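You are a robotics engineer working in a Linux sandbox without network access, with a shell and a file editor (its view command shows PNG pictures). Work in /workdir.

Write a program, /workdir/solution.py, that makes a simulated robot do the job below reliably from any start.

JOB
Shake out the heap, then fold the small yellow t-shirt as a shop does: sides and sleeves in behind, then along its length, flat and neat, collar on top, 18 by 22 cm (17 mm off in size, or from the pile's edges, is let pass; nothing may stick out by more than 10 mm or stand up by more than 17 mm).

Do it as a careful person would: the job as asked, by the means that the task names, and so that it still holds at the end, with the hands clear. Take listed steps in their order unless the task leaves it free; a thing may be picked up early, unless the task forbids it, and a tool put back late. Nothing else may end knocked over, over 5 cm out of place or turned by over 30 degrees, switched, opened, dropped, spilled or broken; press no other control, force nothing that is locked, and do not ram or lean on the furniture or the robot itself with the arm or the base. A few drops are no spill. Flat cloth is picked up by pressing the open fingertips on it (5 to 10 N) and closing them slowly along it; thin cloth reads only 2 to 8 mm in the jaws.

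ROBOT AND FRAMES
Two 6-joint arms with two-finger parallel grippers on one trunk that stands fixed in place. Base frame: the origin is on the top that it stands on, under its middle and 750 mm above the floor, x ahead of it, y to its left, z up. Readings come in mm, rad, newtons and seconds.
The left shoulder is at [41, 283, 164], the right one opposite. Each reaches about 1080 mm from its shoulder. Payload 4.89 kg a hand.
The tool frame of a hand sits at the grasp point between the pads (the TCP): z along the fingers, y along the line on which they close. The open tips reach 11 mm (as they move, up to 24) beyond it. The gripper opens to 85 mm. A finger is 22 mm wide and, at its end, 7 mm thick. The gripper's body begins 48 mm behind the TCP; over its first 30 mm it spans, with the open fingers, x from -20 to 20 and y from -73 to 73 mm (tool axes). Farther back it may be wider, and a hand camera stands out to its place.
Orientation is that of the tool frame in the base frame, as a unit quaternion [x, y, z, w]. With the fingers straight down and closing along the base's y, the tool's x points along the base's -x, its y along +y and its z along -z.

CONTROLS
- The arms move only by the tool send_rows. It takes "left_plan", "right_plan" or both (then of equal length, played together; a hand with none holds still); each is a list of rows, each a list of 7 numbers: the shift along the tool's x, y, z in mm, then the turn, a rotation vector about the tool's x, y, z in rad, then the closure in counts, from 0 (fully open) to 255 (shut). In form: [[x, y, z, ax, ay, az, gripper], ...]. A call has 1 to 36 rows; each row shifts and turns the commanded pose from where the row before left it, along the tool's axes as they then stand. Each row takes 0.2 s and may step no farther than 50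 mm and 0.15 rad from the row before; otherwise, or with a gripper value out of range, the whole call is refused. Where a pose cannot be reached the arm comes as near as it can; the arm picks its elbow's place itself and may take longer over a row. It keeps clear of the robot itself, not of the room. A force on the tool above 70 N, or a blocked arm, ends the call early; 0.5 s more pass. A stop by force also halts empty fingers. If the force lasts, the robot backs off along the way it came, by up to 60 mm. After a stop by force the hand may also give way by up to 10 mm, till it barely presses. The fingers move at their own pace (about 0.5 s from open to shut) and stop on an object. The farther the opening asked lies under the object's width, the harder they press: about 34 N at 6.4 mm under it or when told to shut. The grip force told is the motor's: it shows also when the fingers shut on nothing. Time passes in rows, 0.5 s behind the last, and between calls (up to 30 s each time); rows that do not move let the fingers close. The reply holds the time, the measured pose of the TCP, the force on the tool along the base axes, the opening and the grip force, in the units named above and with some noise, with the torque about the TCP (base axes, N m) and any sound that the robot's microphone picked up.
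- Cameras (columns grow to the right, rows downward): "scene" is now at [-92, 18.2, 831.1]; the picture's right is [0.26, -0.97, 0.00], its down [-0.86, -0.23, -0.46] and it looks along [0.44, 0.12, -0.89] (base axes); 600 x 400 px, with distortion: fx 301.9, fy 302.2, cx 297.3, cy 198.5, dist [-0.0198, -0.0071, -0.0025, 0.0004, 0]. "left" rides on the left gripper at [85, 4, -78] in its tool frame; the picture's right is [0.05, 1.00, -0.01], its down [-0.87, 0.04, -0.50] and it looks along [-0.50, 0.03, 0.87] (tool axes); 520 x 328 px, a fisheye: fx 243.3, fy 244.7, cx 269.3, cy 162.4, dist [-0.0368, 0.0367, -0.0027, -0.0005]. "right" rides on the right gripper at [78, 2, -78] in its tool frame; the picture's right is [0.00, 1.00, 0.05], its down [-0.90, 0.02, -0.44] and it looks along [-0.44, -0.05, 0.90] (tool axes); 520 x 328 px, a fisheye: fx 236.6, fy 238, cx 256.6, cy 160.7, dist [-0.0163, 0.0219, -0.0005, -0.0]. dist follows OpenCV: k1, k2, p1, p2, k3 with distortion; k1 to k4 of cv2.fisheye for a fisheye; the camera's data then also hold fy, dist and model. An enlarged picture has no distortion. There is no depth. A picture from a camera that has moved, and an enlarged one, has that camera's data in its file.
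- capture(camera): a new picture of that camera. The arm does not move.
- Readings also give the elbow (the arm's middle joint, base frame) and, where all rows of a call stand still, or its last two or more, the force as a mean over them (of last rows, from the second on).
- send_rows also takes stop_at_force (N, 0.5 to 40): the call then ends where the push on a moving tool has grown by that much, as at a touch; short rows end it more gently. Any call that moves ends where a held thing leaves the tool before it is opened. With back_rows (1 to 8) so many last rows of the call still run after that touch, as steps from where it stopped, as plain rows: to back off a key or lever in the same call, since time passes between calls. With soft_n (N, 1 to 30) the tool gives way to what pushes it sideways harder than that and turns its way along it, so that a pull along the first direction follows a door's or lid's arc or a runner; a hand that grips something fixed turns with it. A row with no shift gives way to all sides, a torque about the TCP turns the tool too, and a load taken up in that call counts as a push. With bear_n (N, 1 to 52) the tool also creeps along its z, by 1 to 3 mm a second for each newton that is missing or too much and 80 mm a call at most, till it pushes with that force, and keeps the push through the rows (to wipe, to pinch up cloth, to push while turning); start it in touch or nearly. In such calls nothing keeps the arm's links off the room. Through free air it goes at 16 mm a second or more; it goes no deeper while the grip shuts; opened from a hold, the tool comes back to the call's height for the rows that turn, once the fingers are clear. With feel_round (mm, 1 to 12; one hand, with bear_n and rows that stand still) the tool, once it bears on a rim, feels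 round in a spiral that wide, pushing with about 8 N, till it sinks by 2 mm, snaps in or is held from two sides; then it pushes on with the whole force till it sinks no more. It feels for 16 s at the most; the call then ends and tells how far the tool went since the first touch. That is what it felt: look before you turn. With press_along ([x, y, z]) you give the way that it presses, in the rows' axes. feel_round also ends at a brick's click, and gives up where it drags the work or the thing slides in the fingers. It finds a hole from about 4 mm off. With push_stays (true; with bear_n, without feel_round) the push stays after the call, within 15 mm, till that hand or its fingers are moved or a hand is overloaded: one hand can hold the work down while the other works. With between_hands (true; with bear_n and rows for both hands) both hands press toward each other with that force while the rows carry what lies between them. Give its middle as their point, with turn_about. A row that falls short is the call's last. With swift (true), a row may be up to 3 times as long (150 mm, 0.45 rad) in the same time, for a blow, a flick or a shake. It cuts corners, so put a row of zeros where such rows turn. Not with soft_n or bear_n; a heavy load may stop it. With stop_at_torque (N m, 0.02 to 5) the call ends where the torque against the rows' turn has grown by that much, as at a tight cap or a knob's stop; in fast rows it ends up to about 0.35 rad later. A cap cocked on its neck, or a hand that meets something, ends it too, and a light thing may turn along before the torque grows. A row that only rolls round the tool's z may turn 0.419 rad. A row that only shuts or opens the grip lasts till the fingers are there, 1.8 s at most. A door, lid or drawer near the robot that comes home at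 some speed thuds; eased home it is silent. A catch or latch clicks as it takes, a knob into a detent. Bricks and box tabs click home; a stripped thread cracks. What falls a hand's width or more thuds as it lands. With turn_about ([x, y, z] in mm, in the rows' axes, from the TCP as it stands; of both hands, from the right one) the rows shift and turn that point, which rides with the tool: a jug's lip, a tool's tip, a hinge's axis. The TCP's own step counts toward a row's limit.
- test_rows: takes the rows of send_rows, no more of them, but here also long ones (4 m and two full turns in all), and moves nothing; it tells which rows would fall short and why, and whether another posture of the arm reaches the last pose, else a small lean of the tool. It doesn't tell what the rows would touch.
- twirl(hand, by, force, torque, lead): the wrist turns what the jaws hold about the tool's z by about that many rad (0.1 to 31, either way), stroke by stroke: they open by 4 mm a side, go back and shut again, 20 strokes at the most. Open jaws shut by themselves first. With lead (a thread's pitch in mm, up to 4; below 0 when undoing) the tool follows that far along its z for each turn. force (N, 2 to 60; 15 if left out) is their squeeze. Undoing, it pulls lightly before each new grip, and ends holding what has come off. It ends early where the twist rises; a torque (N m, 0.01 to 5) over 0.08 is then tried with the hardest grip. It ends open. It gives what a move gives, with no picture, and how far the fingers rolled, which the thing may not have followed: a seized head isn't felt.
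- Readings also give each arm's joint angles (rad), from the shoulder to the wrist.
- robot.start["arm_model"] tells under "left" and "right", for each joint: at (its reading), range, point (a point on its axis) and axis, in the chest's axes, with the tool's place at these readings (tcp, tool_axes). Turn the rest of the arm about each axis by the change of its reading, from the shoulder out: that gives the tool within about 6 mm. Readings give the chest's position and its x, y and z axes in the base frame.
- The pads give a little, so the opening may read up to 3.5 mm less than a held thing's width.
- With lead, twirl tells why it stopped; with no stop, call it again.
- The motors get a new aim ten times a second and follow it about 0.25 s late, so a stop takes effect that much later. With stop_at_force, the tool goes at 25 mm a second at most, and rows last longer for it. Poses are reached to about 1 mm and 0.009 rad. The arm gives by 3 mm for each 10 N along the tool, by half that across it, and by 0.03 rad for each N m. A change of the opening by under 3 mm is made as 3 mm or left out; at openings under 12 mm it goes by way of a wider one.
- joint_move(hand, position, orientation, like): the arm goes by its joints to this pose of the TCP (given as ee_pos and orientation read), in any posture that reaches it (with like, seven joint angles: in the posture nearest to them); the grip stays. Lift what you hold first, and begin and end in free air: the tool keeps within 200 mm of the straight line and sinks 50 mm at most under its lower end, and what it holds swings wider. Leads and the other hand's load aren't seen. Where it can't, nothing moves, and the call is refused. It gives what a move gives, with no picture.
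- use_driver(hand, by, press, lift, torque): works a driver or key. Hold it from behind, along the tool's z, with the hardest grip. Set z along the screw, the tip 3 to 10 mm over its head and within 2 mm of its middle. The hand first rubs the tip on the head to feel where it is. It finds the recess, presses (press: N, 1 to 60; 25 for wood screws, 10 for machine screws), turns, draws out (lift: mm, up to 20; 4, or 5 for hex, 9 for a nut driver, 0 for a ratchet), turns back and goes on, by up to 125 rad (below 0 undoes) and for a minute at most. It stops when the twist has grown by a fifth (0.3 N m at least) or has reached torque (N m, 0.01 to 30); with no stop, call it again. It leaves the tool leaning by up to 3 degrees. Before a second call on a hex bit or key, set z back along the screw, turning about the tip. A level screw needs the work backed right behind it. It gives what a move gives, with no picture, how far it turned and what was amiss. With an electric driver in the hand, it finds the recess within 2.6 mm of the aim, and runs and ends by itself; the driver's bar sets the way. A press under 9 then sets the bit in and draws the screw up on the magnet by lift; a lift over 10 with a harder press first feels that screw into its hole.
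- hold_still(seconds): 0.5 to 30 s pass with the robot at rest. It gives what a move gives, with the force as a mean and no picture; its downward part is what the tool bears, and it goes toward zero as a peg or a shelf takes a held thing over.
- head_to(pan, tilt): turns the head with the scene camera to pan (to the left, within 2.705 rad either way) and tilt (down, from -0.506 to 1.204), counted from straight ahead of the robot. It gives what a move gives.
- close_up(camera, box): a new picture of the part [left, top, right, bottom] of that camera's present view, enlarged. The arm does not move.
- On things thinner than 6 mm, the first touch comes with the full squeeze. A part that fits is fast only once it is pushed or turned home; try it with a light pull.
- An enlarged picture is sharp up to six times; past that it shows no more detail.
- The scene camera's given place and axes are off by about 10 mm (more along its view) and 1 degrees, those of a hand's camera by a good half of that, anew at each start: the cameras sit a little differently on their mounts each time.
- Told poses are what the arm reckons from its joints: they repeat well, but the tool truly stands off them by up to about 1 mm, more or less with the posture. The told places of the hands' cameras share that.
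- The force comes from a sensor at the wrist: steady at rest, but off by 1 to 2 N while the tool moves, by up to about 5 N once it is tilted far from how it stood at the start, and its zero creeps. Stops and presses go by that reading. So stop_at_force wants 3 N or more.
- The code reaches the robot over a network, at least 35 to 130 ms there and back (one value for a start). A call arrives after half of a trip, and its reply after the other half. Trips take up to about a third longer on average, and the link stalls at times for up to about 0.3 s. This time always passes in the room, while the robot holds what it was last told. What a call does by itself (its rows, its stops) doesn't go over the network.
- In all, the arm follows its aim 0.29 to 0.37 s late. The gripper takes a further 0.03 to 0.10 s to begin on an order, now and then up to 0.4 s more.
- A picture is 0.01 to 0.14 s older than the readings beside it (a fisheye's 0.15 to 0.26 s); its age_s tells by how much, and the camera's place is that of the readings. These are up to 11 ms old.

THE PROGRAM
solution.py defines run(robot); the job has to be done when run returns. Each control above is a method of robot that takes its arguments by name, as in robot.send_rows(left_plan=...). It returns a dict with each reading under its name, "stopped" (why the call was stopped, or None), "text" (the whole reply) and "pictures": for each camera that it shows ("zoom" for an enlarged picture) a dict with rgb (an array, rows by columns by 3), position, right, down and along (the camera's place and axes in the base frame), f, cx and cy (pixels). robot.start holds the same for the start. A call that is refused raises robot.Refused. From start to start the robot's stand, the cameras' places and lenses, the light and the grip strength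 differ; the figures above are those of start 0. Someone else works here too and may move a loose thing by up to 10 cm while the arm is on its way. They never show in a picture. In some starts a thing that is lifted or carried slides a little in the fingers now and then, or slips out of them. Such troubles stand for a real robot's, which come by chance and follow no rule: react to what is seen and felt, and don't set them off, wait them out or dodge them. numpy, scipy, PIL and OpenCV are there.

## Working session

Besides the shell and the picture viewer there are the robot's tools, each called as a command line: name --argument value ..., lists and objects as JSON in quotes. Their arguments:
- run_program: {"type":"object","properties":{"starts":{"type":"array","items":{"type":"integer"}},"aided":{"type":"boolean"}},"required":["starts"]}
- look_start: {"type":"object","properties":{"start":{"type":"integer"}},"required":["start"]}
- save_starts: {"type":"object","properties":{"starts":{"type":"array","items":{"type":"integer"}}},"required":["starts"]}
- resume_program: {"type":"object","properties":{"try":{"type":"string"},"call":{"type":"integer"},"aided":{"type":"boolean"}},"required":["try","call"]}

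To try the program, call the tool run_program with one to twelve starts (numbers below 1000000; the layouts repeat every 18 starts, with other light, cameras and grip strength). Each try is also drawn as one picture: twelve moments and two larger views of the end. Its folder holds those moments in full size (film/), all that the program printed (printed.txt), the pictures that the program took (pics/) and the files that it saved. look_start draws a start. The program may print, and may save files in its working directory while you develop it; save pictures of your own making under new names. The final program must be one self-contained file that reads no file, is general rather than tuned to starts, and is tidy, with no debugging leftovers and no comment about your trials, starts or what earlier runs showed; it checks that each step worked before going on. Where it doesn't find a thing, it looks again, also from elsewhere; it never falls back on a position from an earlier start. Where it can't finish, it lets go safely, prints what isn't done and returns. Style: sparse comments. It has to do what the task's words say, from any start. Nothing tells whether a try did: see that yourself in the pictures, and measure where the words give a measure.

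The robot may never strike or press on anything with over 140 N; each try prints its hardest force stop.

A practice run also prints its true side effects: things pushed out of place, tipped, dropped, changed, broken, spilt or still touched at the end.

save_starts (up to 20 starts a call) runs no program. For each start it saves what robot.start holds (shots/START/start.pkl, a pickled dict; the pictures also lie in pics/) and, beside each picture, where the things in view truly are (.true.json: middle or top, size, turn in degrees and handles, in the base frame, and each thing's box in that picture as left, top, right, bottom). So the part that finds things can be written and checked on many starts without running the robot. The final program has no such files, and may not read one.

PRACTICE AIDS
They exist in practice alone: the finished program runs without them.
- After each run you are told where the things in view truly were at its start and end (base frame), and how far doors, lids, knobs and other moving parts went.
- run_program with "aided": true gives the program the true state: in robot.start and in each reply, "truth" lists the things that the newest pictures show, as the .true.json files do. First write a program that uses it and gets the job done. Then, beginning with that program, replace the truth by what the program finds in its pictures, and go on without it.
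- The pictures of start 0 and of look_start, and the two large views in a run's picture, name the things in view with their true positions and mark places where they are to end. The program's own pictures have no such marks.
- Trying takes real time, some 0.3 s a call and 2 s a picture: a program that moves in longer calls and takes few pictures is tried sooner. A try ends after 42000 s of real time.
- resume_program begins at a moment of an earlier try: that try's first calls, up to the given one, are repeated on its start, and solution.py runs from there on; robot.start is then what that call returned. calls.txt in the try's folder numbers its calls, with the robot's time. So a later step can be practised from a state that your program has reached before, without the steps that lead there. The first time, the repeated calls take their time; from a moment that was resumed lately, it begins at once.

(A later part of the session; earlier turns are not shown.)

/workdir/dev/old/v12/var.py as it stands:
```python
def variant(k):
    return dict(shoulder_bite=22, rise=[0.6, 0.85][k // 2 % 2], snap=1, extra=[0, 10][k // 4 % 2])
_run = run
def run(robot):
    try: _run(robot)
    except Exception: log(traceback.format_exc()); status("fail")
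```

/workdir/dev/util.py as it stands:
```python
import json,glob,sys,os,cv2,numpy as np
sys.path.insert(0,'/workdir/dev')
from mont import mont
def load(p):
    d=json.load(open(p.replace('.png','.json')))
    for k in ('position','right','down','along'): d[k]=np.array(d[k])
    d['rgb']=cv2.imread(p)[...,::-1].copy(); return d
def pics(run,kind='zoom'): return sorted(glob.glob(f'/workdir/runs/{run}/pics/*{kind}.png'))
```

```bash
cd /workdir && sed -n 1045,1310p solution.py
```

```text
WIDTH = 173.0  # from crease to crease; the rounded edges add to it
THICKNESS = (3.0, 4.0, 5.0, 12.0)  # of the outline, after each fold
ACROSS, UPWARD = np.eye(2)


class Frame:
    """The shirt's own axes on the table: across from its middle line, and up from its hem."""

    def __init__(self, origin, axis):
        self.origin, self.axis = origin, unit(axis)
        self.across = -perp(self.axis)

    @classmethod
    def of(cls, vertices):
        def mean(part):
            return (vertices[vertex(part, 1)] + vertices[vertex(part, -1)]) / 2
        return cls(mean(HEM), mean(NECK) - mean(HEM))

    def to_table(self, points):
        points = np.asarray(points, float)
        return self.origin + points[..., :1] * self.across + points[..., 1:] * self.axis

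    def to_shirt(self, points):
        return (points - self.origin) @ np.stack([self.across, self.axis], 1)

    def edge(self, sight, starts, way):
        """Where lines from the starts leave the outline for the last time, all in the shirt's axes."""
        points = np.asarray(starts, float)[:, None] + np.arange(400.0, 0, -1)[:, None] * way
        last = (sight.inside(self.to_table(points)) > 0).argmax(1)
        return points[np.arange(len(points)), last] + way / 2

    def side(self, sight, side, heights):
        return self.edge(sight, np.outer(heights, UPWARD), side * ACROSS)[:, 0]

    def centred(self, heights, middles):
        slope, offset = np.polyfit(heights, middles, 1)
        return Frame(self.to_table((offset, 0)), self.axis + slope * self.across)


def texture(rgb):
    grey = np.log(rgb.astype(np.float32).sum(2) + 30)
    fine = cv2.GaussianBlur(grey, (0, 0), 0.8) - cv2.GaussianBlur(grey, (0, 0), 8)
    fine /= np.sqrt(cv2.GaussianBlur(fine * fine, (0, 0), 10) + 1e-5)
    return np.clip(128 + 45 * fine, 0, 255).astype(np.uint8)


class Packet:
    """The folded shirt, measured in three pictures taken side by side from above."""

    RADIUS = 170.0
    RED_TIP = np.array([-8.0, -163.0])  # of the print, from the middle of the collar's edge

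    def __init__(self, pictures, sight, axis, table):
        bounds = [(c - self.RADIUS, c + self.RADIUS) for c in sight.middle]
        grid, level = Grid(1.0, *bounds), table + 14
        rgb = cv2.GaussianBlur(grid.view(pictures[1], level), (0, 0), 0.7)
        rough = grid.depth(grid.fill(cv2.convexHull(sight.ring.astype(np.float32))[:, 0]))
        labels = np.select([rough > 18, rough > 0, rough > -20], [cv2.GC_FGD, cv2.GC_PR_FGD, cv2.GC_PR_BGD], cv2.GC_BGD)
        labels = cv2.grabCut(rgb, labels.astype(np.uint8), None, None, None, 4, cv2.GC_INIT_WITH_MASK)[0]
        self.sight = Sight(grid, rgb, ndimage.binary_fill_holes(main_blob(opened(labels & 1, 2), rough > 0)))
        self.face_up = sight.print is not None or self.sight.print is not None
        self.measure_outline(axis)
        self.measure_print()
        self.measure_top(pictures, Grid(0.5, *bounds), level)

    def measure_outline(self, axis):
        """`size` spans the sides' median edges, `bounds` all of the cloth; `jut` is how far it passes an edge."""
        middle, _, degrees = cv2.minAreaRect(self.sight.ring.astype(np.float32))
        self.frame = Frame(np.array(middle), turned(axis, wrap(np.radians(degrees) - angle_of(axis), np.pi / 2)))
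        self.bounds = np.ptp(self.frame.to_shirt(self.sight.ring), axis=0)
        edges = np.zeros((2, 2))
        for i, j in itertools.product((0, 1), (0, 1)):
            way = np.eye(2)[i] * (1, -1)[j]
            starts = np.outer(np.linspace(-0.42, 0.42, 40), perp(way) * self.bounds)
            edges[i, j] = np.median(self.frame.edge(self.sight, starts, way) @ way)
        self.size, self.jut = edges.sum(1), (self.bounds[:, None] / 2 - edges).max()
        self.head = self.frame.to_table(((edges[0, 0] - edges[0, 1]) / 2, edges[1, 0]))

    def measure_print(self):
        """`shift` is how far the top layer lies beside the pile's middle or short of its end."""
        r, g, _ = channels(self.sight.rgb, 0.7)
        red, inner = np.log(r / g), self.sight.depth > 3
        patch = main_blob(opened(inner & (red > np.percentile(red[inner], (50, 99.6)).mean()), 1), inner)
        points = Frame(self.head, self.frame.axis).to_shirt(self.sight.grid.xy[patch]) - self.RED_TIP
        self.shift = np.inf
        if len(points):
            top = points[:, 1].max()
            self.shift = max(-top, abs(points[points[:, 1] > top - 6, 0].mean()))

    def measure_top(self, pictures, fine, level):
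        """`rise` is how far the highest place stands over the usual top, and `peaks` are the high places."""
        eye, mask = pictures[1]["position"], self.sight.mask
        matcher = cv2.DISOpticalFlow_create(cv2.DISOPTICAL_FLOW_PRESET_MEDIUM)
        matcher.setFinestScale(0)
        matcher.setPatchSize(16)
        matcher.setPatchStride(4)
        views, heights = [texture(fine.view(pic, level)) for pic in pictures], []
        for k in (0, 2):
            flow = -fine.cell * matcher.calc(views[1], views[k], None)[::2, ::2, ::-1]
            base = (eye - pictures[k]["position"])[:2]
            share = flow @ base / (base @ base)
            height = (eye[2] - level) * share / (1 + share)
            heights.append(height - np.median(height[mask]))
        agreed = np.minimum(np.mean(heights, 0), np.min(heights, 0) + 2)
        relief = np.where(self.sight.depth > 7, ndimage.median_filter(agreed, 5), -30)
        self.rise = relief.max()
        self.peaks = self.sight.grid.xy[(relief == ndimage.maximum_filter(relief, 31)) & (relief > 7)]
        self.peaks = [p for i, p in enumerate(self.peaks) if not (norm(self.peaks[:i] - p) < 15).any()]

    def __str__(self):
        return (f"the folded shirt measures {self.size[0]:.0f} by {self.size[1]:.0f} mm, "
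                f"its top layer is {self.shift:.0f} mm off, "
                f"and cloth sticks out by {self.jut:.0f} mm and stands up by {self.rise:.0f} mm at most")

    def flaws(self, margin=0.0):
        """What keeps it from passing with so many mm to spare."""
        checks = {"its size is off": np.abs([self.size - SIZE, self.bounds - SIZE]).max() + margin > 17,
                  "its layers are not flush": self.shift + 2 * margin > 17,
                  "cloth sticks out": self.jut + margin > 10,
                  "cloth stands up": self.rise + margin > 17,
                  "its front is not on top": not self.face_up}
        return [flaw for flaw, found in checks.items() if found]


class Fold:
    """An arc `rise` times as high as its radius; the crease takes up `bend`, and the hands let go at `layers`."""

    def __init__(self, rise, bend, layers, leans):
        self.rise, self.bend, self.layers, self.leans = rise, bend, layers, leans

    def arc(self, start, line, outward, table, lean, steps):
        """The way of a hand that folds what it holds over the line through `line`."""
        radius = (start[:2] - line) @ outward
        turn = 2 * wrap(angle_of(perp(outward)) - start[YAW], np.pi)
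        end = table + self.layers + 9 * np.sin(lean) + 11 * np.sin(norm(start[LEAN]))
        way = []
        for share in np.arange(1, steps + 1) / steps:
            gone = (2 * radius - self.bend) * (1 - np.cos(np.pi * share)) / 2
            z = start[2] + share * (end - start[2]) + self.rise * radius * np.sin(np.pi * share)
            way.append(pose(start[:2] - gone * outward, z, start[YAW] + share * turn,
                            start[LEAN] + share * lean * outward, seconds=2.0 / steps))
        return way


LEANS = (0.7, 0.4, 0.1)
SIDE_FOLD = Fold(rise=0.8, bend=7.0, layers=9.0, leans=LEANS)
LENGTH_FOLD = Fold(rise=0.75, bend=6.0, layers=12.0, leans=LEANS[1:])
TILTS = (0.0, 0.2, -0.2, 0.4, -0.4, 0.6, -0.6)
DEEPER = (0.0, 5.0, -3.0, 9.0)
SIDE_HEIGHTS = np.arange(30.0, 361, 15)


class Folder:
    def __init__(self, bench):
        self.bench, self.rig = bench, bench.rig
        self.axis = None
        self.tries = 0

    def plan(self, grips, line, outward, fold, ahead):
        """A plan made `ahead` is coarser, and keeps the steepest tilts in reserve."""
        steps, tilts = (2, TILTS[:5]) if ahead else (8, TILTS)
        z, deals, best = self.bench.z, either_way(grips), (0.0, None, None)
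        for lean in fold.leans:
            loss = 1.5 * (fold.leans[0] - lean)
            if best[0] < 2.8 - loss:
                ease, held, ways = self.bench.share_out(
                    deals, lambda h, held: fold.arc(held[h].shut(z + 2), line, outward, z, lean, steps), tilts)
                if held and max(ease - loss, 0.01) > best[0]:
                    best = (max(ease - loss, 0.01), held, ways)
        return best

    def side_plan(self, frame, side, hem, cuff, deeper=0.0, ahead=False):
        outward = side * frame.across
        grips = [Grip.at_edge(frame.to_table(edge), outward, bite + deeper) for edge, bite in ((hem, 24), (cuff, 30))]
        return self.plan(grips, frame.origin + outward * (WIDTH / 2 - 3), outward, SIDE_FOLD, ahead)

    def length_plan(self, frame, shoulders, line, deeper=0.0, ahead=False):
        grips = [Grip.at_edge(edge, frame.axis, 28 + deeper, 0.08) for edge in frame.to_table(shoulders)]
        return self.plan(grips, frame.to_table((0, line)), frame.axis, LENGTH_FOLD, ahead)

    def ease(self, frame, side):
        """How freely the arms could go on folding a shirt that lay there with that side still open."""
        hem, cuff = (HALF[[HEM, CUFF_TOP]] + [(4, 16), (10, 0)]) * (side, 1)
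        first = self.side_plan(frame, side, hem, cuff, ahead=True)[0]
        return first and min(first, self.length_plan(frame, [(68, 422), (-68, 422)], 216, ahead=True)[0])

    def carry_out(self, held, ways, sight, frame):
        self.axis = frame.axis
        self.tries += 1
        if not held:
            self.tries = len(DEEPER)
            raise Setback("the fold is out of reach")
        self.bench.pinch(held, sight)
        self.rig.go(ways, 170)
        self.bench.check_hold(held)
        self.bench.let_go(held)
        self.tries = 0

    @staticmethod
    def half_folded(fit, slack):
        """The frame and the open side of a shirt that lies flat on its front with one side folded in, else None."""
        if fit is None or fit.crease is None or fit.sight.print is not None:
            return None
        sight, frame = fit.sight, Frame.of(fit.flat)
        if abs(fit.crease[1] @ frame.across) < 0.98:
            return None
        side = np.sign(fit.crease[1] @ frame.across)
        frame = frame.centred(SIDE_HEIGHTS, frame.side(sight, -side, SIDE_HEIGHTS) + side * WIDTH / 2)
        crease = -side * frame.side(sight, -side, SIDE_HEIGHTS) - WIDTH / 2
        body = side * frame.side(sight, side, SIDE_HEIGHTS[SIDE_HEIGHTS < 200])
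        hem = frame.edge(sight, [(side * x, 100) for x in range(-75, 130, 15)], -UPWARD)[:, 1]
        reach = (side * frame.to_shirt(sight.ring)[:, 0]).max()
        collar = frame.to_shirt(fit.flat[[vertex(NECK, 1), vertex(NECK, -1)]])[:, 0].mean()
        errors = [np.abs(crease).max() / 11, abs(body.mean() - HALF[WAIST, 0] - 3) / 17,
                  np.ptp(body) / 20, np.ptp(hem) / 24, abs(collar) / 14]
        return (frame, side) if max(errors) < slack and reach - body[-1] > 60 else None

    def fold_side(self, sight, frame, side):
        ring = frame.to_shirt(sight.ring) * (side, 1)
        reach = ring[:, 0].max()
        cuff = (side * reach, ring[ring[:, 0] > reach - 25, 1].mean())
        width = frame.side(sight, side, [35])[0]
        corner, landing = frame.edge(sight, [(width - side * 18, 100), (side * 20, 100)], -UPWARD)[:, 1]
        hem = (frame.side(sight, side, [corner + 16])[0], corner + 16)
        _, held, ways = self.side_plan(frame, side, hem, cuff, DEEPER[self.tries])
        if held:
            h = min(held, key=lambda h: held[h].spot @ frame.axis)
            flush = np.clip(landing - corner + 2, 0, 12) * frame.axis
            ways[h] = [moved(p, flush * (i + 1) / len(ways[h]), seconds=p[SECONDS]) for i, p in enumerate(ways[h])]
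        self.carry_out(held, ways, sight, frame)

    def strip(self, sight, slack):
        """The frame of a shirt that has both sides folded in evenly, else None."""
        frame = Frame(sight.middle - 210 * self.axis, self.axis)
        for _ in range(2):
            sides = np.array([frame.side(sight, s, SIDE_HEIGHTS) for s in (1, -1)])
            frame = frame.centred(SIDE_HEIGHTS, sides.mean(0))
        hem = frame.edge(sight, [(x, 100) for x in range(-75, 76, 15)], -UPWARD)[:, 1]
        if np.abs(np.abs(sides) - WIDTH / 2).max() < 11 * slack and np.ptp(hem) < 24 * slack and sight.print is None:
            return Frame(frame.to_table((0, np.median(hem))), frame.axis)
        return None

    def fold_length(self, sight, frame):
        top = frame.to_shirt(sight.ring)[:, 1].max()
        shoulders = frame.edge(sight, [(68, 250), (-68, 250)], UPWARD)
        _, held, ways = self.length_plan(frame, shoulders, top / 2, DEEPER[self.tries])
        self.carry_out(held, ways, sight, frame)

    def pat_over(self, frame, rows, aside):
        spots = frame.to_table([(x * (-1) ** i, y) for i, y in enumerate(rows) for x in (-aside, aside)])
        self.bench.pat(spots, angle_of(frame.axis), 37)

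    def flatten(self, sight):
        """Pats the packet down, all over and then where it still stands up, and measures it."""
        bench = self.bench
        self.pat_over(Frame(sight.middle, self.axis), np.linspace(-66, 90, 5), 44)
        for left in (2, 1, 0):
            sight = bench.look(THICKNESS[-1])
            packet = Packet(bench.look_down(sight.middle, Packet.RADIUS), sight, -self.axis, bench.z)
            if packet.rise < 10 or not packet.peaks or not left:
                return packet
            bench.pat(packet.peaks[:8], angle_of(self.axis), 8)


# ---------------------------------------------------------------- shaking out
```

```bash
cd /workdir && sed -n 1310,1675p solution.py
```

```text
HANG_AT = np.array([300.0, 0.0])
LONGEST = 540.0
DRAG = 30.0
UNKNOWN_BY_ONE = np.array([(-30, -40), (30, -40), (100, 300), (50, 460), (-50, 460), (-100, 300)], float)
BODY = PATTERN[np.abs(PATTERN[:, 0]) < 170]
INSET = 13.0
SPOTS = {"corner": (138, 15), "hem": (85, 18), "cuff": (224, 309),
         "shoulder": (123, 368), "yoke": (85, 389), "neck": (49, 409)}
# Spots worth holding together, whether on the same side (1) or not (-1), and how good that is.
FOLD_LINE = ("hem", "yoke", 1)
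PAIRS = {FOLD_LINE: 5.0, ("corner", "yoke", 1): 3.0, ("corner", "shoulder", 1): 2.7, ("corner", "neck", 1): 2.6,
         ("corner", "cuff", 1): 1.9, ("corner", "cuff", -1): 1.7, ("shoulder", "shoulder", -1): 1.6,
         ("cuff", "cuff", -1): 1.3, ("corner", "corner", -1): 1.2,
         ("corner", "neck", -1): 1.1, ("cuff", "neck", -1): 1.0}


def frees_hem(name):
    return name in PAIRS and name[0] not in ("hem", "corner")


class Hold:
    """Cloth carried by one or both hands, on a line that runs from the right hand to the left one."""

    def __init__(self, twist, span, angle=np.pi / 2):
        self.hands, self.twist, self.span, self.angle = list(twist), twist, span, angle

    @classmethod
    def of(cls, held, sight):
        spots = [held[h].spot for h in HANDS if h in held]
        line = spots[0] - spots[1] if len(spots) == 2 else perp(sight.middle - spots[0])
        angle = np.pi / 2 + wrap(angle_of(line) - np.pi / 2)
        twist = {h: np.pi * np.round((g.yaw - angle) / np.pi) for h, g in held.items()}
        return cls(twist, norm(line)) if len(spots) == 2 else cls(twist, 0.0, angle)

    def ways(self, stages):
        """Stages are (middle, z, angle of the line, lean)."""
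        return {h: [pose(middle + SIDE[h] * heading(angle) * self.span / 2, z, angle + self.twist[h], lean)
                    for middle, z, angle, lean in stages] for h in self.hands}


class Pick:
    """A way to pick the shirt up: grips, their `spots` in the pattern if known, and the lay to follow if fixed."""

    def __init__(self, worth, name, grips, spots=None, sign=0, lay=()):
        self.worth, self.name, self.grips, self.spots, self.sign, self.lay = worth, name, grips, spots, sign, lay


def hanging(points, spots):
    """Points of the pattern as (toward the first spot, down from the fingertips) when it is pinched up at two spots."""
    along, middle = unit(spots[0] - spots[1]), spots.mean(0)
    below = perp(along) * np.sign(perp(along) @ (PATTERN_MIDDLE - middle))
    return (points - middle) @ np.stack([along, below], 1) - (0, 12)


def hanging_shape(spots, span, pattern=PATTERN):
    if span == 0:
        return UNKNOWN_BY_ONE
    if spots is None:
        drop = np.clip(650 - 0.7 * span, 280, 440)
        points = np.array([(190, 0.6 * drop), (110, drop), (-110, drop), (-190, 0.6 * drop)])
    else:
        points = hanging(pattern, spots)
        points[:, 1] = np.abs(points[:, 1])
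    points = np.vstack([points, (span / 2 + INSET, -25), (-span / 2 - INSET, -25)])
    return cv2.convexHull(points.astype(np.float32))[:, 0].astype(float)


class Spreader:
    """Lifts the shirt by the best places in sight, shakes it and lays it out again."""

    def __init__(self, bench, folder):
        self.bench, self.rig, self.folder = bench, bench.rig, folder
        self.last_spots = []
        self.history = []
        self.last_lays = {}
        self.twisted = False
        self.misses = 0
        line = np.stack([np.arange(220.0, HANG_AT[0] + 60, 10), np.zeros(14)], 1)
        self.hang_place = line[np.minimum(bench.grid.sample(bench.free, line), 220).argmax()]

    def known_picks(self, fit):
        for (name, worth), side in itertools.product(PAIRS.items(), (1, -1)):
            spots = np.array([SPOTS[name[0]], SPOTS[name[1]]], float) * [(side, 1), (side * name[2], 1)]
            spots = np.array(sorted(spots, key=lambda spot: -fit.point(spot)[1]))
            points = np.array([fit.point(spot) for spot in spots])
            insets = [cv2.pointPolygonTest(PATTERN.astype(np.float32), tuple(spot), True) for spot in spots]
            if not all(map(fit.single, spots)) or np.abs(fit.sight.inside(points) - insets).max() > 25:
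                continue
            shown = min(fit.shows(spot, 40) for spot in spots)
            worth += 1.5 * shown - 0.5 - fit.misfit / 300 - max(fit.misfit - 280, 0) / 100 * (fit.sight.cover < 0.6)
            worth -= max(fit.overhang(spots) - 35, 0) / 35
            if self.twisted and frees_hem(name):
                worth += 4
            grips = self.tip_grips(fit.sight, points, insets)
            sign = 1 if perp(points[0] - points[1]) @ (fit.sight.middle - points[0]) > 0 else -1
            if name != FOLD_LINE:
                lays_outward = fit.face_up(spots) == (sign > 0)
                yield Pick(worth + 0.4 * lays_outward, name, grips, spots)
            elif fit.face_up(spots) and shown > 0.85 and fit.shows(HALF[HEM] * (side, 1), 80) > 0.8:
                sign = 1 if perp(points[0] - points[1]) @ (fit.sight.print - points[0]) > 0 else -1
                lay_worth, lay = self.last_lay(sign, bool(spots[0, 1] < spots[1, 1]))
                if lay:
                    yield Pick(worth + lay_worth / 40 - max(fit.misfit - 240, 0) / 40, name, grips, spots, sign, lay)

    def tip_grips(self, sight, tips, insets=(INSET, INSET)):
        spots = [sight.nearest(tip, inset + 4 * (self.misses % 4)) for tip, inset in zip(tips, insets)]
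        along = spots[0] - (spots[1] if len(spots) == 2 else sight.middle)
        return [Grip.at_tip(sight, spot, angle_of(along)) for spot in spots]

    def tips(self, sight):
        """Corners that stick out of the outline, with how sharply they do."""
        ring = sight.ring
        sharp = ((2 * ring - np.roll(ring, 10, 0) - np.roll(ring, -10, 0)) * normals_of(ring, 10)).sum(1) / 2
        peaks = np.flatnonzero((sharp == ndimage.maximum_filter1d(sharp, 17, mode="wrap")) & (sharp > 8))
        return [(ring[i], sharp[i], sight.normals[i]) for i in peaks
                if self.bench.grid.sample(self.bench.free, sight.nearest(ring[i], INSET)) > -30]

    def blind_picks(self, sight):
        tips = self.tips(sight)
        for (a, sharp_a, _), (b, sharp_b, _) in itertools.combinations(tips, 2):
            again = len(self.last_spots) == 2 and all(norm(np.array(self.last_spots) - p).min() < 80 for p in (a, b))
            if norm(a - b) > 390 and not again:
                yield Pick(0.3 + (norm(a - b) + 2 * (sharp_a + sharp_b)) / 2000, "ends", self.tip_grips(sight, [a, b]))
        for tip, sharp, outward in tips:
            hidden = max(outward @ unit(tip - self.bench.camera["position"][:2]) - 0.2, 0) * (sight.cover < 0.35)
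            again = any(norm(tip - old) < 100 for old in self.last_spots)
            worth = (norm(tip - sight.middle) + 3 * sharp - 120 * hidden - 150 * again) / 2000
            yield Pick(worth, "tip", self.tip_grips(sight, [tip]))
        yield Pick(-3.0, "middle", [Grip(sight.nearest(sight.middle, 60), 0.0)])

    def staleness(self, name):
        if name == "ends":
            return 0.3 * self.history[-2:].count(name)
        return 0.6 * self.history[-3:].count(name) * (name in PAIRS)

    def choose(self, sight, fit):
        picks = [*(self.known_picks(fit) if fit else ()), *self.blind_picks(sight)]
        picks.sort(key=lambda pick: self.staleness(pick.name) - pick.worth)
        for pick in picks:
            if all(self.bench.on_table(g.spot) for g in pick.grips):
                deals = either_way(pick.grips)[:1 if pick.lay else 2]
                _, held, _ = self.bench.share_out(
                    deals, lambda h, grips: self.lift_ways(grips, sight, pick.spots, pick.lay)[h], TILTS)
                if held:
                    self.history.append(pick.name)
                    return pick, held
        raise Setback("no part of the shirt is in reach")

    def step(self, sight, fit):
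        """Tells whether the shirt was laid on its front with one side folded in."""
        pick, held = self.choose(sight, fit)
        spots = pick.spots if pick.spots is None or next(iter(held)) == "left" else pick.spots[::-1]
        self.last_spots = [g.spot for g in held.values()]
        self.misses += 1
        self.bench.pinch(held, sight, by_touch=sight.cover < 0.55)
        self.misses = 0
        self.rig.go(self.lift_ways(held, sight, spots))
        self.bench.check_hold(held)
        hold = Hold.of(held, sight)
        if len(held) == 2:
            most = LONGEST if spots is None else norm(spots[0] - spots[1]) + 14
            hold.span = self.stretch(most)
            if hold.span < most - 50:
                spots = None
        self.shake(hold)
        if self.twisted and frees_hem(pick.name):
            self.shake(hold)
            self.twisted = False
        on_front = 0 if spots is None else 1 if self.front_in_sight() else -1
        folding = bool(pick.lay) and on_front == pick.sign
        self.rig.go(hold.ways(pick.lay if folding else self.plan_lay(hold, spots, -on_front)), 230)
        self.last_spots = [self.rig.pose[h][:2] for h in held]
        self.bench.check_hold(held)
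        self.bench.let_go(held)
        return folding

    def hang_stage(self, hold, spots):
        height = hanging_shape(spots, hold.span)[:, 1].max() + 45
        return self.hang_place, self.bench.z + height, hold.angle, np.zeros(2)

    def lift_ways(self, held, sight, spots, lay=()):
        hold = Hold.of(held, sight)
        inward = sight.middle - np.mean([g.spot for g in held.values()], 0)
        if len(held) == 2:
            hold.span = max(hold.span - 15, 170) if spots is None else min(norm(spots[0] - spots[1]), hold.span + 10)
        ways = hold.ways([self.hang_stage(hold, spots), *lay])
        return {h: [moved(g.shut(self.bench.z + 150), 0.3 * inward)] + ways[h] for h, g in held.items()}

    def stretch(self, most):
        """Draws the hands apart, no farther than the cloth lets them; gives the span to go on with."""
        rig, taut = self.rig, None
        spare = most - (rig.pose["left"][1] - rig.pose["right"][1])
        if spare > 4:
            ways = {h: [moved(rig.pose[h], (0, SIDE[h] * spare / 2))] for h in HANDS}
            taut = rig.go(ways, 25, ramp=0, stop_at_force=3.2)
        self.bench.check_hold(HANDS)
        return rig.pose["left"][1] - rig.pose["right"][1] - 15 if taut else most

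    def shake(self, hold):
        z = self.rig.pose[hold.hands[0]][2]
        swings = [(0, 0), (60, 0), (-60, 30), (70, -20), (-60, 30), (40, 0), (0, 0)]
        stages = [(self.hang_place + (ahead, 0), z + up, hold.angle, np.zeros(2)) for ahead, up in swings]
        stopped = self.rig.play(hold.ways(stages), swift=True)
        if stopped:
            raise Setback(stopped)
        self.bench.check_hold(hold.hands)

    def front_in_sight(self):
        """Whether the hanging shirt turns its print to the camera."""
        left, right = (self.rig.pose[h][:3] for h in HANDS)

        def sheet(inset, below):
            return np.array([left + share * (right - left) - down * UP
                             for share, down in ((inset, below), (1 - inset, below), (1 - inset, 330), (inset, 330))])

        def pixels(corners):
            blank = np.zeros(pic["rgb"].shape[:2], np.uint8)
            return cv2.fillConvexPoly(blank, project(pic, corners).astype(np.int32), 1) > 0

        pic = self.bench.enlarged(sheet(0, 0), 45)
        cloth = find_cloth(pic["rgb"], self.bench.tone, pixels(sheet(0, 0)))
        return find_print(pic["rgb"], cloth & pixels(sheet(0.2, 35)), 25).any()

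    def places(self, hold, shape, needed, signs):
        """Where the cloth could be drawn out, best first, as (worth, the hands' middle at the end, their line, travel).

        The points `needed` must come to lie in the open; `signs` gives the cost of either way from the hands' line.
        """
        bench, two = self.bench, len(hold.hands) == 2
        drop = shape[:, 1].max() + DRAG
        hang = np.linspace((shape[:, 0].min(), drop), (shape[:, 0].max(), drop), 12)
        middles = bench.grid.xy[::8, ::8][bench.free[::8, ::8] > 70]
        middles = middles[norm(middles - HANG_AT) < 300]
        options = []
        for turn in np.radians(np.arange(-80, 81, 8) if two else np.arange(-180, 180, 15)):
            for sign, cost in signs.items():
                line = heading(hold.angle + turn)
                travel = sign * perp(line)
                axes = np.array([line, -travel])
                ends = middles - shape.mean(0) @ axes

                def least(field, points):
                    return bench.grid.sample(field, ends[:, None] + points @ axes).min(1)

                clear = np.min([least(bench.free, spaced(needed, 35)), least(bench.clear, spaced(shape, 35)),
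                                least(bench.free, spaced(shape, 35)) + 50, least(bench.clear, hang) - 10,
                                least(bench.brink, hang[3:-3]) + 90], 0)
                awkward = cost + (4 * abs(turn) if two else 25 * abs(travel[0]) + 2 * abs(turn))
                worth = np.minimum(clear, 35) - 0.04 * norm(middles - (330, 0)) - awkward
                order = np.argsort(-worth)
                options += [(worth[i], ends[i], hold.angle + turn, travel) for i in [*order[:8], *order[8:80:4]]]
        return sorted(options, key=lambda option: -option[0])

    def lay_stages(self, holds, spots, end, angle, travel):
        """The stages that draw the cloth out with one of the holds, and how far the hands lean at their end."""
        drop, hang = hanging_shape(spots, holds[0].span)[:, 1].max(), self.hang_stage(holds[0], spots)

        def stages(first, last):
            path = [(drop + DRAG, drop + 30, first), (drop + DRAG - 8, drop, first),
                    (0.5 * drop + 12, 0.5 * drop, 0.7 * first + 0.3 * last), (50, 32, last), (0, 11, last)]
            return [(end - before * travel, self.bench.z + up, angle, -lean * travel) for before, up, lean in path]

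        def fits(hold, start, way, finish=dict):
            return self.rig.room(finish(hold.ways(way)), {h: p for h, (p,) in hold.ways([start]).items()}) > 5

        firsts = [next((lean for lean in (0.0, 0.3, 0.6, 0.85) if fits(hold, hang, stages(lean, 0)[:2])), None)
                  for hold in holds]
        for last in LEANS:
            for hold, first in zip(holds, firsts):
                if first is not None and fits(hold, hang, stages(first, last), with_retreat):
                    return stages(first, last), last
        return None, None

    def plan_lay(self, hold, spots, prefer):
        shape = needed = hanging_shape(spots, hold.span)
        if spots is not None:
            needed = hanging_shape(spots, hold.span, BODY)
        signs = {sign: 60 * (sign == -prefer) for sign in (-1, 1)[:len(hold.hands)]}
        for _, *place in self.places(hold, shape, needed, signs):
            stages, _ = self.lay_stages([hold], spots, *place)
            if stages:
                return stages
        raise Setback("there is no room to lay the shirt out")

    def last_lay(self, sign, hem_left):
        if (sign, hem_left) not in self.last_lays:
            spots = np.array([SPOTS["hem"], SPOTS["yoke"]], float)[::1 if hem_left else -1]
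            self.last_lays[sign, hem_left] = self.plan_last_lay(spots, sign)
        return self.last_lays[sign, hem_left]

    def plan_last_lay(self, spots, sign):
        """The worth and the stages of a lay after which the other folds can follow, if there is one."""
        holds = [Hold(dict(zip(HANDS, twists)), norm(spots[0] - spots[1]) + 10)
                 for twists in itertools.product((-np.pi, 0), (0, -np.pi))]
        pattern = hanging(PATTERN, spots)
        lying = np.column_stack([pattern[:, 0], np.maximum(pattern[:, 1], -10)])
        best, weighed = (-70.0, None), []
        for worth, end, angle, travel in self.places(holds[0], lying, lying, {sign: 0}):
            if worth <= best[0] + 3 or len(weighed) > (25 if best[1] else 150):
                break
            if any(norm(np.r_[end, 200 * angle] - other) < 35 for other in weighed):
                continue
            stages, lean = self.lay_stages(holds, spots, end, angle, travel)
            if stages and worth - 15 * (LEANS[0] - lean) > best[0]:
                weighed.append(np.r_[end, 200 * angle])
                frame = Frame.of(end + pattern @ np.array([heading(angle), -travel]))
                side = -np.sign(travel @ frame.across)
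                worth, ease = worth - 15 * (LEANS[0] - lean), np.inf
                for error in itertools.product((11, -11), repeat=2):
                    ease = min(ease, self.folder.ease(Frame(frame.to_table(error), frame.axis), side))
                    cost = np.interp(ease, (0, 1, 2.8), (150, 40, 0))
                    if worth - cost <= best[0]:
                        break
                else:
                    best = (worth - cost, stages)
        return best


# ---------------------------------------------------------------- the job

MOST_ROUNDS = 90
MOST_SECONDS = 1800.0
UNREADABLE = (ValueError, IndexError, cv2.error)  # raised by an outline that makes no sense
UNDONE = ("the shirt is not laid out", "one side is not folded in", "the shirt is not folded along its length",
          "the folded shirt is not patted flat and checked")


def run(robot):
    bench = Bench(robot)
    folder, spreader = Folder(bench), None
    folds, trouble = 0, None
    for _ in range(MOST_ROUNDS):
        spent = bench.rig.clock() / MOST_SECONDS
        if spent > 1 and folds == 0:
            break
        slack = np.interp(spent, (0.3, 0.8), (1.0, 1.5))
        try:
            if spreader is None:
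                bench.survey()
                spreader = Spreader(bench, folder)
            sight = bench.look(THICKNESS[folds])
            fit = best_fit(sight, [None] + sight.creases()) if sight.cover > 0.48 else None
            if folder.tries >= len(DEEPER):
                folds = 0
            if folds == 3:
                folder.tries += 1
                packet = folder.flatten(sight)
                if not packet.flaws(margin=2 if spent < 0.45 else 0) or spent > 0.8:
                    print("Not done:" if packet.flaws() else "Done:", ", ".join(packet.flaws() + [str(packet)]))
                    return
                folds = 0
            elif folds == 2 and (frame := folder.strip(sight, slack)):
                folder.fold_length(sight, frame)
                folds = 3
            elif folds == 1 and (found := folder.half_folded(fit, slack)):
                folder.fold_side(sight, *found)
                folds = 2
            else:
                spreader.twisted |= folds == 1
                folds = folder.tries = 0
                folds = int(spreader.step(sight, fit))
        except (Setback, robot.Refused, *UNREADABLE) as setback:
            trouble = setback
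            bench.put_down()
    print("Not done:", UNDONE[folds], f"(last trouble: {trouble})" if trouble else "")
```

```bash
cd /workdir && ls; ls dev | head -120; cat dev/build.sh dev/final.sh dev/var.py dev/ed.py; grep -n "#D" dev/*.py | grep -v devbuild | head -60
```

```text
dev
m1.png
m2.png
pics
runs
shots
solution.py
start0
a_core.py
b_shirt.py
base.py
build.sh
c_bench.py
cal.py
callof.py
cam.py
d_job.py
dbg.py
devbuild.py
draw.py
e1.py
e2.py
e3.py
e4.py
ecommon.py
ed.py
ends.py
fake.py
final.sh
finals.pkl
hang.py
kin.py
lk.py
mont.py
off.py
old
old_core.py
packets.pkl
pk.py
rej.py
rel.py
rel2.py
rel3.py
rel4.py
seq.py
sm.py
t1.py
t10.py
t11.py
t12.py
t13.py
t14.py
t15.py
t16.py
t17.py
t18.py
t19.py
t2.py
t20.py
t21.py
t22.py
t23.py
t24.py
t25.py
t26.py
t27.py
t28.py
t29.py
t3.py
t30.py
t31.py
t32.py
t4.py
t5.py
t6.py
t7.py
t8.py
t9.py
util.py
var.py
cd /workdir; cat dev/a_core.py dev/b_shirt.py dev/c_bench.py dev/d_job.py dev/draw.py dev/dbg.py dev/var.py > solution.py
cd /workdir; cat dev/a_core.py dev/b_shirt.py dev/c_bench.py dev/d_job.py | grep -v '#D$' > ${1:-solution.py}
def variant(k):
    return dict(snap=0, side=1, redo=0)
_run = run
def run(robot):
    try: _run(robot)
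    except Exception: log(traceback.format_exc()); status("fail")
A,B,C,D=['/workdir/dev/%s.py'%n for n in ('a_core','b_shirt','c_bench','d_job')]
def sub(f,a,b,n=1):
    s=open(f).read(); assert a in s,(f,a); open(f,'w').write(s.replace(a,b,n))
def between(f,a,b,new):
    s=open(f).read(); i=s.index(a); j=s.index(b,i+1) if b else len(s); open(f,'w').write(s[:i]+new+s[j:])
dev/c_bench.py:93:        note_truth(reply)  #D
dev/c_bench.py:144:        log("survey", heights, np.round(self.correction, 4).tolist(), errors(self.correction, marks)[6:])  #D
dev/c_bench.py:173:            log("tip", h, tip, offset, match)  #D
dev/c_bench.py:201:        if rig.room(ways, start) < 3: log("PARK ROOM", rig.room(ways, start))  #D
dev/c_bench.py:224:        keep(self, pic)  #D
dev/c_bench.py:276:        log("astray", astray)  #D
dev/c_bench.py:290:        status("down")  #D
dev/c_bench.py:294:        status("pinched")  #D
dev/c_bench.py:342:        keep_relief(self, pictures, middle)  #D
dev/c_bench.py:365:                log("STUCK", rig.reading["text"].replace("\n", "|"))  #D
dev/d_job.py:83:        self.edges = edges  #D
dev/d_job.py:115:        self.relief = relief  #D
dev/d_job.py:200:        show(sight, None, [g.spot for g in held.values()] + [w[-1][:2] for w in ways.values()], "fold %.1f %s" % (norm(ways["left"][-1][LEAN]), [g.tilt for g in held.values()]))  #D
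dev/d_job.py:202:        snap(self.bench)  #D
dev/d_job.py:204:        status("folded")  #D
dev/d_job.py:205:        snap(self.bench)  #D
dev/d_job.py:224:        log("half", fit.misfit, "crease", crease.astype(int), "body", body.astype(int), "hem", hem.astype(int), reach)  #D
dev/d_job.py:228:        log("errors", np.array(errors) * 10)  #D
dev/d_job.py:252:        log("strip", *sides.astype(int), hem.astype(int))  #D
dev/d_job.py:260:        log("top", top, shoulders)  #D
dev/d_job.py:275:            show_packet(packet)  #D
dev/d_job.py:421:        log("holds", *["%.1f %s;" % (p.worth, p.name if p.spots is None else "-".join(map(str, p.name))) for p in picks[:5]])  #D
dev/d_job.py:437:        show(sight, fit, self.last_spots, str(pick.name))  #D
dev/d_job.py:441:        if pick.lay: snap(self.bench)  #D
dev/d_job.py:447:            log("span", hold.span, most)  #D
dev/d_job.py:457:        if pick.lay: log("last lay", pick.sign, folding, *pick.lay[0], *pick.lay[-1])  #D
dev/d_job.py:459:        status("laid")  #D
dev/d_job.py:460:        if folding: snap(self.bench)  #D
dev/d_job.py:485:        status("stretched")  #D
dev/d_job.py:512:        log("front", find_print(pic["rgb"], cloth & pixels(sheet(0.2, 35)), 0).sum())  #D
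dev/d_job.py:573:                log("lay", prefer, *place)  #D
dev/d_job.py:608:                    VAR["planned"] = (worth, end, angle, travel, lean, frame.origin, frame.axis); VAR["ease"] = ease  #D
dev/d_job.py:609:        log("plan", sign, *(VAR["planned"] + (VAR["ease"],) if best[1] else ["none"]))  #D
dev/d_job.py:624:    begin(robot, bench)  #D
dev/d_job.py:638:            log("look", folds, sight.cover, fit and fit.misfit)  #D
dev/d_job.py:644:                log("FLAWS", packet.flaws(2), packet.flaws(0))  #D
dev/d_job.py:645:                if VAR["side"]: side_views(bench, packet.sight.middle)  #D
dev/d_job.py:646:                if VAR["redo"]: VAR["redo"] = folds = 0; continue  #D
dev/d_job.py:663:            log("SETBACK", trouble, [l for l in bench.rig.reading["text"].split("\n") if "reach" in l or "stop" in l])  #D
```

```bash
cd /workdir && cat dev/rej.py dev/seq.py dev/callof.py dev/lk.py; ls tries 2>/dev/null | tail -30
```

```text
exec(open('/workdir/dev/lk.py').read())
Z={216:-9,217:-2,218:-5,219:-2,220:-3,221:-7,222:-7,223:-3,224:-8,225:-4,226:-3,229:-4}
num=lambda f:int(os.path.basename(f).split('_')[0])
def packets(d,z):
    fs=sorted(glob.glob(d+'/pics/*.png'),key=num)
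    at_=[i for i,f in enumerate(fs) if num(f)>0 and f.endswith(('left.png','right.png'))]
    groups=[]
    for i in at_:
        if groups and num(fs[i])-num(fs[groups[-1][-1]])<25: groups[-1].append(i)
        else: groups.append([i])
    for g in groups:
        i=g[-1]; ps=[load(f) for f in fs[i+1:i+4]]
        rgb=GRID.view(ps[1],z+14); w=shrunk(rgb.any(2),3); y=yellowness(rgb)
        s=Sight(GRID,rgb,find_cloth(rgb,np.percentile(y[w],45),w))
        ax=unit(s.middle-s.print) if s.print is not None else np.array([1.,0])
        yield fs,g,Packet(ps,s,ax,z)
if __name__=='__main__':
  ims=[]
  for d in sorted(glob.glob(f'/workdir/runs/{sys.argv[1]}_start*')):
    n=int(d.split('start')[-1])
    for fs,g,p in packets(d,Z.get(216+n%18,-4)):
        im,t=draw_packet(p); print(n,num(fs[g[0]]),t,p.flaws(2),np.round(p.sight.middle),np.round(p.frame.axis,1))
        im=im[:,:500].copy(); cv2.putText(im,'%d:%d'%(n,num(fs[g[0]])),(150,300),0,1.3,(0,0,0),2); ims.append(im)
  mont(ims,'/workdir/m1.png',7,275,308)
import sys; sys.path.insert(0,'/workdir/dev')
from util import *
ims=[]
for run in sys.argv[1:]:
    fs=sorted(glob.glob(f'/workdir/runs/{run}/pics/*.png'),key=lambda f:int(os.path.basename(f).split('_')[0])); row=[]
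    for a,b in zip(fs,fs[1:]):
        na,nb=[int(os.path.basename(x).split('_')[0]) for x in (a,b)]
        if a.endswith('scene.png') and b.endswith('zoom.png') and nb==na+1:
            im=cv2.imread(b); cv2.putText(im,run.split('start')[-1]+':%d'%nb,(8,60),0,2,(0,0,255),4); row.append(im)
    ims+=row+[row[0]*0]*(-len(row)%11)
mont(ims,'/workdir/m1.png',11,176,160)
import sys,glob,os
run=sys.argv[1]; num=lambda f:int(os.path.basename(f).split('_')[0])
fs=[f for f in sorted(glob.glob(f'/workdir/runs/{run}/pics/*.png'),key=num) if num(f)>0]
calls=[l.split() for l in open(f'/workdir/runs/{run}/calls.txt') if 'capture' in l or 'close_up' in l]
print(len(fs),len(calls))
for f,c in zip(fs[::-1],calls[::-1]):
    if str(num(f)) in sys.argv[2:]: print(os.path.basename(f),c)
import sys,pickle,glob; sys.path.insert(0,'/workdir/dev')
from util import *
exec(open('/workdir/dev/devbuild.py').read())
GRID=Grid(2.0,(-120.0,860.0),(-600.0,600.0))
def lk(run,n):
    d=pickle.load(open(f'/workdir/runs/{run}/look{n:02d}.pkl','rb')); d['top']=np.unpackbits(d['top'])[:GRID.shape[0]*GRID.shape[1]].reshape(GRID.shape)>0; return d
def upright(d,origin,axis,xs=(-280,280),ys=(-40,480),k=1.5,dz=3,grid=True):
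    axis=unit(axis); ac=-perp(axis)
    X,Y=np.meshgrid(np.arange(xs[0],xs[1],1/k),np.arange(ys[1],ys[0],-1/k))
    P=origin+X[...,None]*ac+Y[...,None]*axis
    uv=project(d['pic'],np.dstack([P,0*X+d['z']+dz])).astype(np.float32)
    im=cv2.remap(np.ascontiguousarray(d['pic']['rgb'][...,::-1]),uv[...,0],uv[...,1],cv2.INTER_CUBIC)
    if grid:
      for x in range(-250,251,50):
        for y in range(0,451,50): cv2.drawMarker(im,(int((x-xs[0])*k),int((ys[1]-y)*k)),(255,0,0) if x%100 or y%100 else (0,0,255),cv2.MARKER_CROSS,7,1)
    return im
def see(run,n,dz=3):
    d=lk(run,n); rgb=GRID.view(d['pic'],d['z']+dz); return d,Sight(GRID,rgb,find_cloth(GRID.view(d.get('wide',d['pic']),d['z']+dz),d['tone'],d['top'],rgb))
def upx(p,xs=(-280,280),ys=(-40,480),k=1.5): p=np.asarray(p,float); return np.round(np.stack([(p[...,0]-xs[0])*k,(ys[1]-p[...,1])*k],-1)).astype(np.int32)
```

```bash
cd /workdir && cat dev/dbg.py dev/draw.py dev/util.py; python dev/rej.py 024
```

```text
import time, pickle, traceback
_T0 = time.time()
_RIG = []
def log(*a):
    def f(v):
        if isinstance(v, np.ndarray): return np.round(v, 1).tolist()
        if isinstance(v, (float, np.floating)): return round(float(v), 2)
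        return v
    with open("log.txt", "a") as o:
        print("[%5.1f|%4d]" % (_RIG[0].reading["clock"] if _RIG else 0, time.time() - _T0), *map(f, a), file=o)
def status(tag):
    r = _RIG[0].reading
    log(tag, *["%s %s F%s w%s" % (h[0], r[h + "_ee_pos"], r[h + "_ft_force"], r[h + "_width"]) for h in HANDS], (r["stopped"] or "")[:40])
_N = [0, 0]
VAR = {}
def begin(robot, bench):
    _RIG.append(bench.rig)
    k = int(round(robot.start["pictures"]["scene"]["f"] * 10)) if "scene" in robot.start["pictures"] else 0
    VAR.update(variant(k)); log("variant", VAR)
def note_truth(reply):
    for t in [t for t in reply.get("truth", []) if "lies_open" in t][:1]:
        if True:
            log("truth", *[str(np.array(t[k]).astype(int).tolist()).replace(" ", "") for k in ("own_corners", "neck")], t["lies_open"], "top", t["top_z"], t["centre"], {k: v for k, v in t.items() if k not in ("own_corners", "neck", "lies_open", "top_z", "centre", "name", "corners")} or "")
def keep(bench, pic):
    _N[1] += 1
    pickle.dump(dict(pic=pic, wide=bench.camera, z=bench.z, tone=bench.tone, top=np.packbits(bench.top), corr=bench.correction), open("look%02d.pkl" % _N[1], "wb"))
def show(sight, fit, marks, text, lines=()):
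    _N[0] += 1; log("ACT", _N[0], text, *marks)
    cv2.imwrite("v%02d.jpg" % _N[0], draw(sight, fit, marks, text, lines))
def snap(bench):
    if VAR.get("snap"):
        for h in HANDS: bench.robot.capture(camera=h)
def keep_relief(bench, pics, middle):
    _N.append(0); pickle.dump(dict(pics=pics, z=bench.z, middle=middle, tone=bench.tone, look=_N[1]), open("relief%02d.pkl" % (len(_N) - 2), "wb"))
def draw_packet(p):
    K = 2; X, Y = np.meshgrid(np.arange(-125, 125, 1 / K), np.arange(140, -140, -1 / K))
    uv = p.sight.grid.pixel(p.frame.to_table(np.dstack([X, Y]))).astype(np.float32)
    im = cv2.remap(np.ascontiguousarray(p.sight.rgb[..., ::-1]), uv[..., 0], uv[..., 1], cv2.INTER_CUBIC)
    (b, a), (d, c) = p.edges
    cv2.rectangle(im, (int(K * (125 - a)), int(K * (140 - d))), (int(K * (125 + b)), int(K * (140 + c))), (255, 0, 0), 1)
    rel = cv2.applyColorMap(np.clip((cv2.remap(p.relief.astype(np.float32), uv[..., 0], uv[..., 1], 1) + 20) * 255 / 40, 0, 255).astype(np.uint8), cv2.COLORMAP_TURBO)
    text = "%.0fx%.0f (%.0fx%.0f) j%.0f r%.0f s%.0f" % (*p.size, *p.bounds, p.jut, p.rise, p.shift)
    cv2.putText(im, text, (4, im.shape[0] - 8), 0, .8, (0, 0, 0), 2)
    return np.hstack([im, rel]), text
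def show_packet(p):
    im, text = draw_packet(p); log("PACKET", text); cv2.imwrite("p%02d.jpg" % (len(_N) - 2), im)
def side_views(bench, middle):
    rig = bench.rig
    for h in HANDS:
        best = None
        for a in np.radians(np.arange(0, 360, 15)):
            d = heading(a); bearing = rig.arm[h].bearing(middle)
            p = pose(middle - 130 * d, bench.z + 140, bearing + wrap(a - bearing), 0.45 * d, 85)
            if rig.room(bench.with_idle({h: [moved(p, up=80), p]}), bench.rest) > 10:
                s = d @ (0.2, -SIDE[h])
                if not best or s > best[0]: best = (s, p)
        if best:
            rig.go(bench.with_idle({h: [moved(best[1], up=80), best[1]]}), TRAVEL)
            bench.robot.capture(camera=h); bench.park()

def draw(sight, fit=None, marks=(), text="", lines=()):
    g = sight.grid; K = 2
    im = cv2.resize(sight.rgb[..., ::-1], None, fx=K, fy=K, interpolation=cv2.INTER_CUBIC)
    px = lambda p: np.round((g.pixel(p) + 0.5) * K - 0.5).astype(np.int32)
    for p in px(sight.ring[::2]): cv2.circle(im, tuple(p.tolist()), 1, (255, 0, 0), -1)
    if fit is not None:
        pts, _, over = fit.edge()
        for p, m, o in zip(px(pts), fit.matched, over): cv2.circle(im, tuple(p.tolist()), 2, (0, 120, 0) if m else (255, 0, 255) if o else (0, 0, 255), -1)
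        for part, name in ((HEM, "H"), (CUFF_TOP, "C"), (NECK, "N")):
            for s in (1, -1): cv2.putText(im, name, tuple(px(fit.point(PATTERN[vertex(part, s)])).tolist()), 0, .7, (0, 0, 0), 2)
        text = "mis %.0f %s" % (fit.misfit, text)
    if sight.print is not None: cv2.circle(im, tuple(px(sight.print).tolist()), 14, (255, 255, 0), 2)
    for m in marks: cv2.drawMarker(im, tuple(px(m).tolist()), (0, 0, 200), cv2.MARKER_TILTED_CROSS, 18, 3)
    for l in lines: cv2.polylines(im, [px(np.array(l))], True, (255, 255, 255), 1)
    c = px((sight.ring.min(0) + sight.ring.max(0)) / 2); R = int(290 * K / g.cell)
    im = cv2.copyMakeBorder(im, R, R, R, R, cv2.BORDER_CONSTANT)[c[1]:c[1] + 2 * R, c[0]:c[0] + 2 * R].copy()
    t = "cov %.2f %s" % (sight.cover, text)
    cv2.putText(im, t, (4, im.shape[0] - 10), 0, .7, (0, 0, 0), 4); cv2.putText(im, t, (4, im.shape[0] - 10), 0, .7, (255, 255, 255), 2)
    return im
import json,glob,sys,os,cv2,numpy as np
sys.path.insert(0,'/workdir/dev')
from mont import mont
def load(p):
    d=json.load(open(p.replace('.png','.json')))
    for k in ('position','right','down','along'): d[k]=np.array(d[k])
    d['rgb']=cv2.imread(p)[...,::-1].copy(); return d
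def pics(run,kind='zoom'): return sorted(glob.glob(f'/workdir/runs/{run}/pics/*{kind}.png'))
216 133 175x215 (178x220) j3 r8 s9 [] [ 431. -100.] [ 0.3 -1. ]
217 145 188x217 (191x226) j5 r12 s14 ['its layers are not flush'] [397. 279.] [0.6 0.8]
217 312 186x220 (199x228) j7 r13 s27 ['its size is off', 'its layers are not flush'] [320.  63.] [-0.8 -0.6]
217 429 183x216 (187x225) j7 r13 s13 [] [394. 282.] [0.6 0.8]
217 545 181x214 (185x217) j3 r11 s10 [] [395. 285.] [0.6 0.8]
218 104 187x218 (193x230) j9 r10 s12 ['cloth sticks out'] [359. -89.] [-0.4 -0.9]
218 281 176x214 (184x219) j7 r10 s8 [] [444.  64.] [0.4 0.9]
219 119 178x213 (183x218) j3 r10 s5 [] [393. -86.] [ 0. -1.]
220 104 178x214 (189x218) j10 r10 s0 ['cloth sticks out'] [396.  39.] [-0.5  0.9]
220 240 186x216 (202x224) j16 r13 s8 ['its size is off', 'cloth sticks out'] [283.   2.] [-0.4  0.9]
220 372 174x213 (178x223) j8 r10 s4 [] [399.  39.] [-0.5  0.8]
220 480 184x222 (199x233) j12 r10 s21 ['its size is off', 'its layers are not flush', 'cloth sticks out'] [280.   3.] [-0.4  0.9]
220 610 175x210 (179x217) j4 r11 s1 [] [389.  42.] [-0.5  0.9]
221 126 171x217 (174x223) j5 r9 s11 [] [344. 145.] [0. 1.]
222 183 174x214 (178x222) j4 r10 s6 [] [372.  77.] [-0.2  1. ]
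223 193 169x209 (173x214) j4 r13 s3 [] [ 349. -117.] [-0.2 -1. ]
224 130 174x207 (177x215) j5 r9 s6 [] [335.  47.] [-0.3  0.9]
225 119 190x219 (196x230) j8 r18 s32 ['its size is off', 'its layers are not flush', 'cloth stands up'] [441.  60.] [0.3 0.9]
225 275 195x219 (198x223) j3 r14 s22 ['its size is off', 'its layers are not flush'] [437.  68.] [0.4 0.9]
225 429 185x228 (195x233) j5 r13 s37 ['its size is off', 'its layers are not flush'] [434.  67.] [0.4 0.9]
225 689 188x220 (196x232) j7 r13 s20 ['its size is off', 'its layers are not flush'] [430.  73.] [0.4 0.9]
225 795 178x216 (185x224) j6 r13 s14 ['its layers are not flush'] [391. -90.] [ 0.2 -1. ]
226 127 188x223 (195x231) j6 r10 s25 ['its size is off', 'its layers are not flush'] [457. 258.] [0.5 0.9]
226 267 192x218 (198x230) j8 r8 s12 ['its size is off'] [463. 263.] [0.4 0.9]
226 436 178x217 (183x225) j7 r9 s9 [] [466. 258.] [0.5 0.9]
229 119 175x219 (180x222) j3 r9 s8 [] [333.  42.] [-0.6 -0.8]
```

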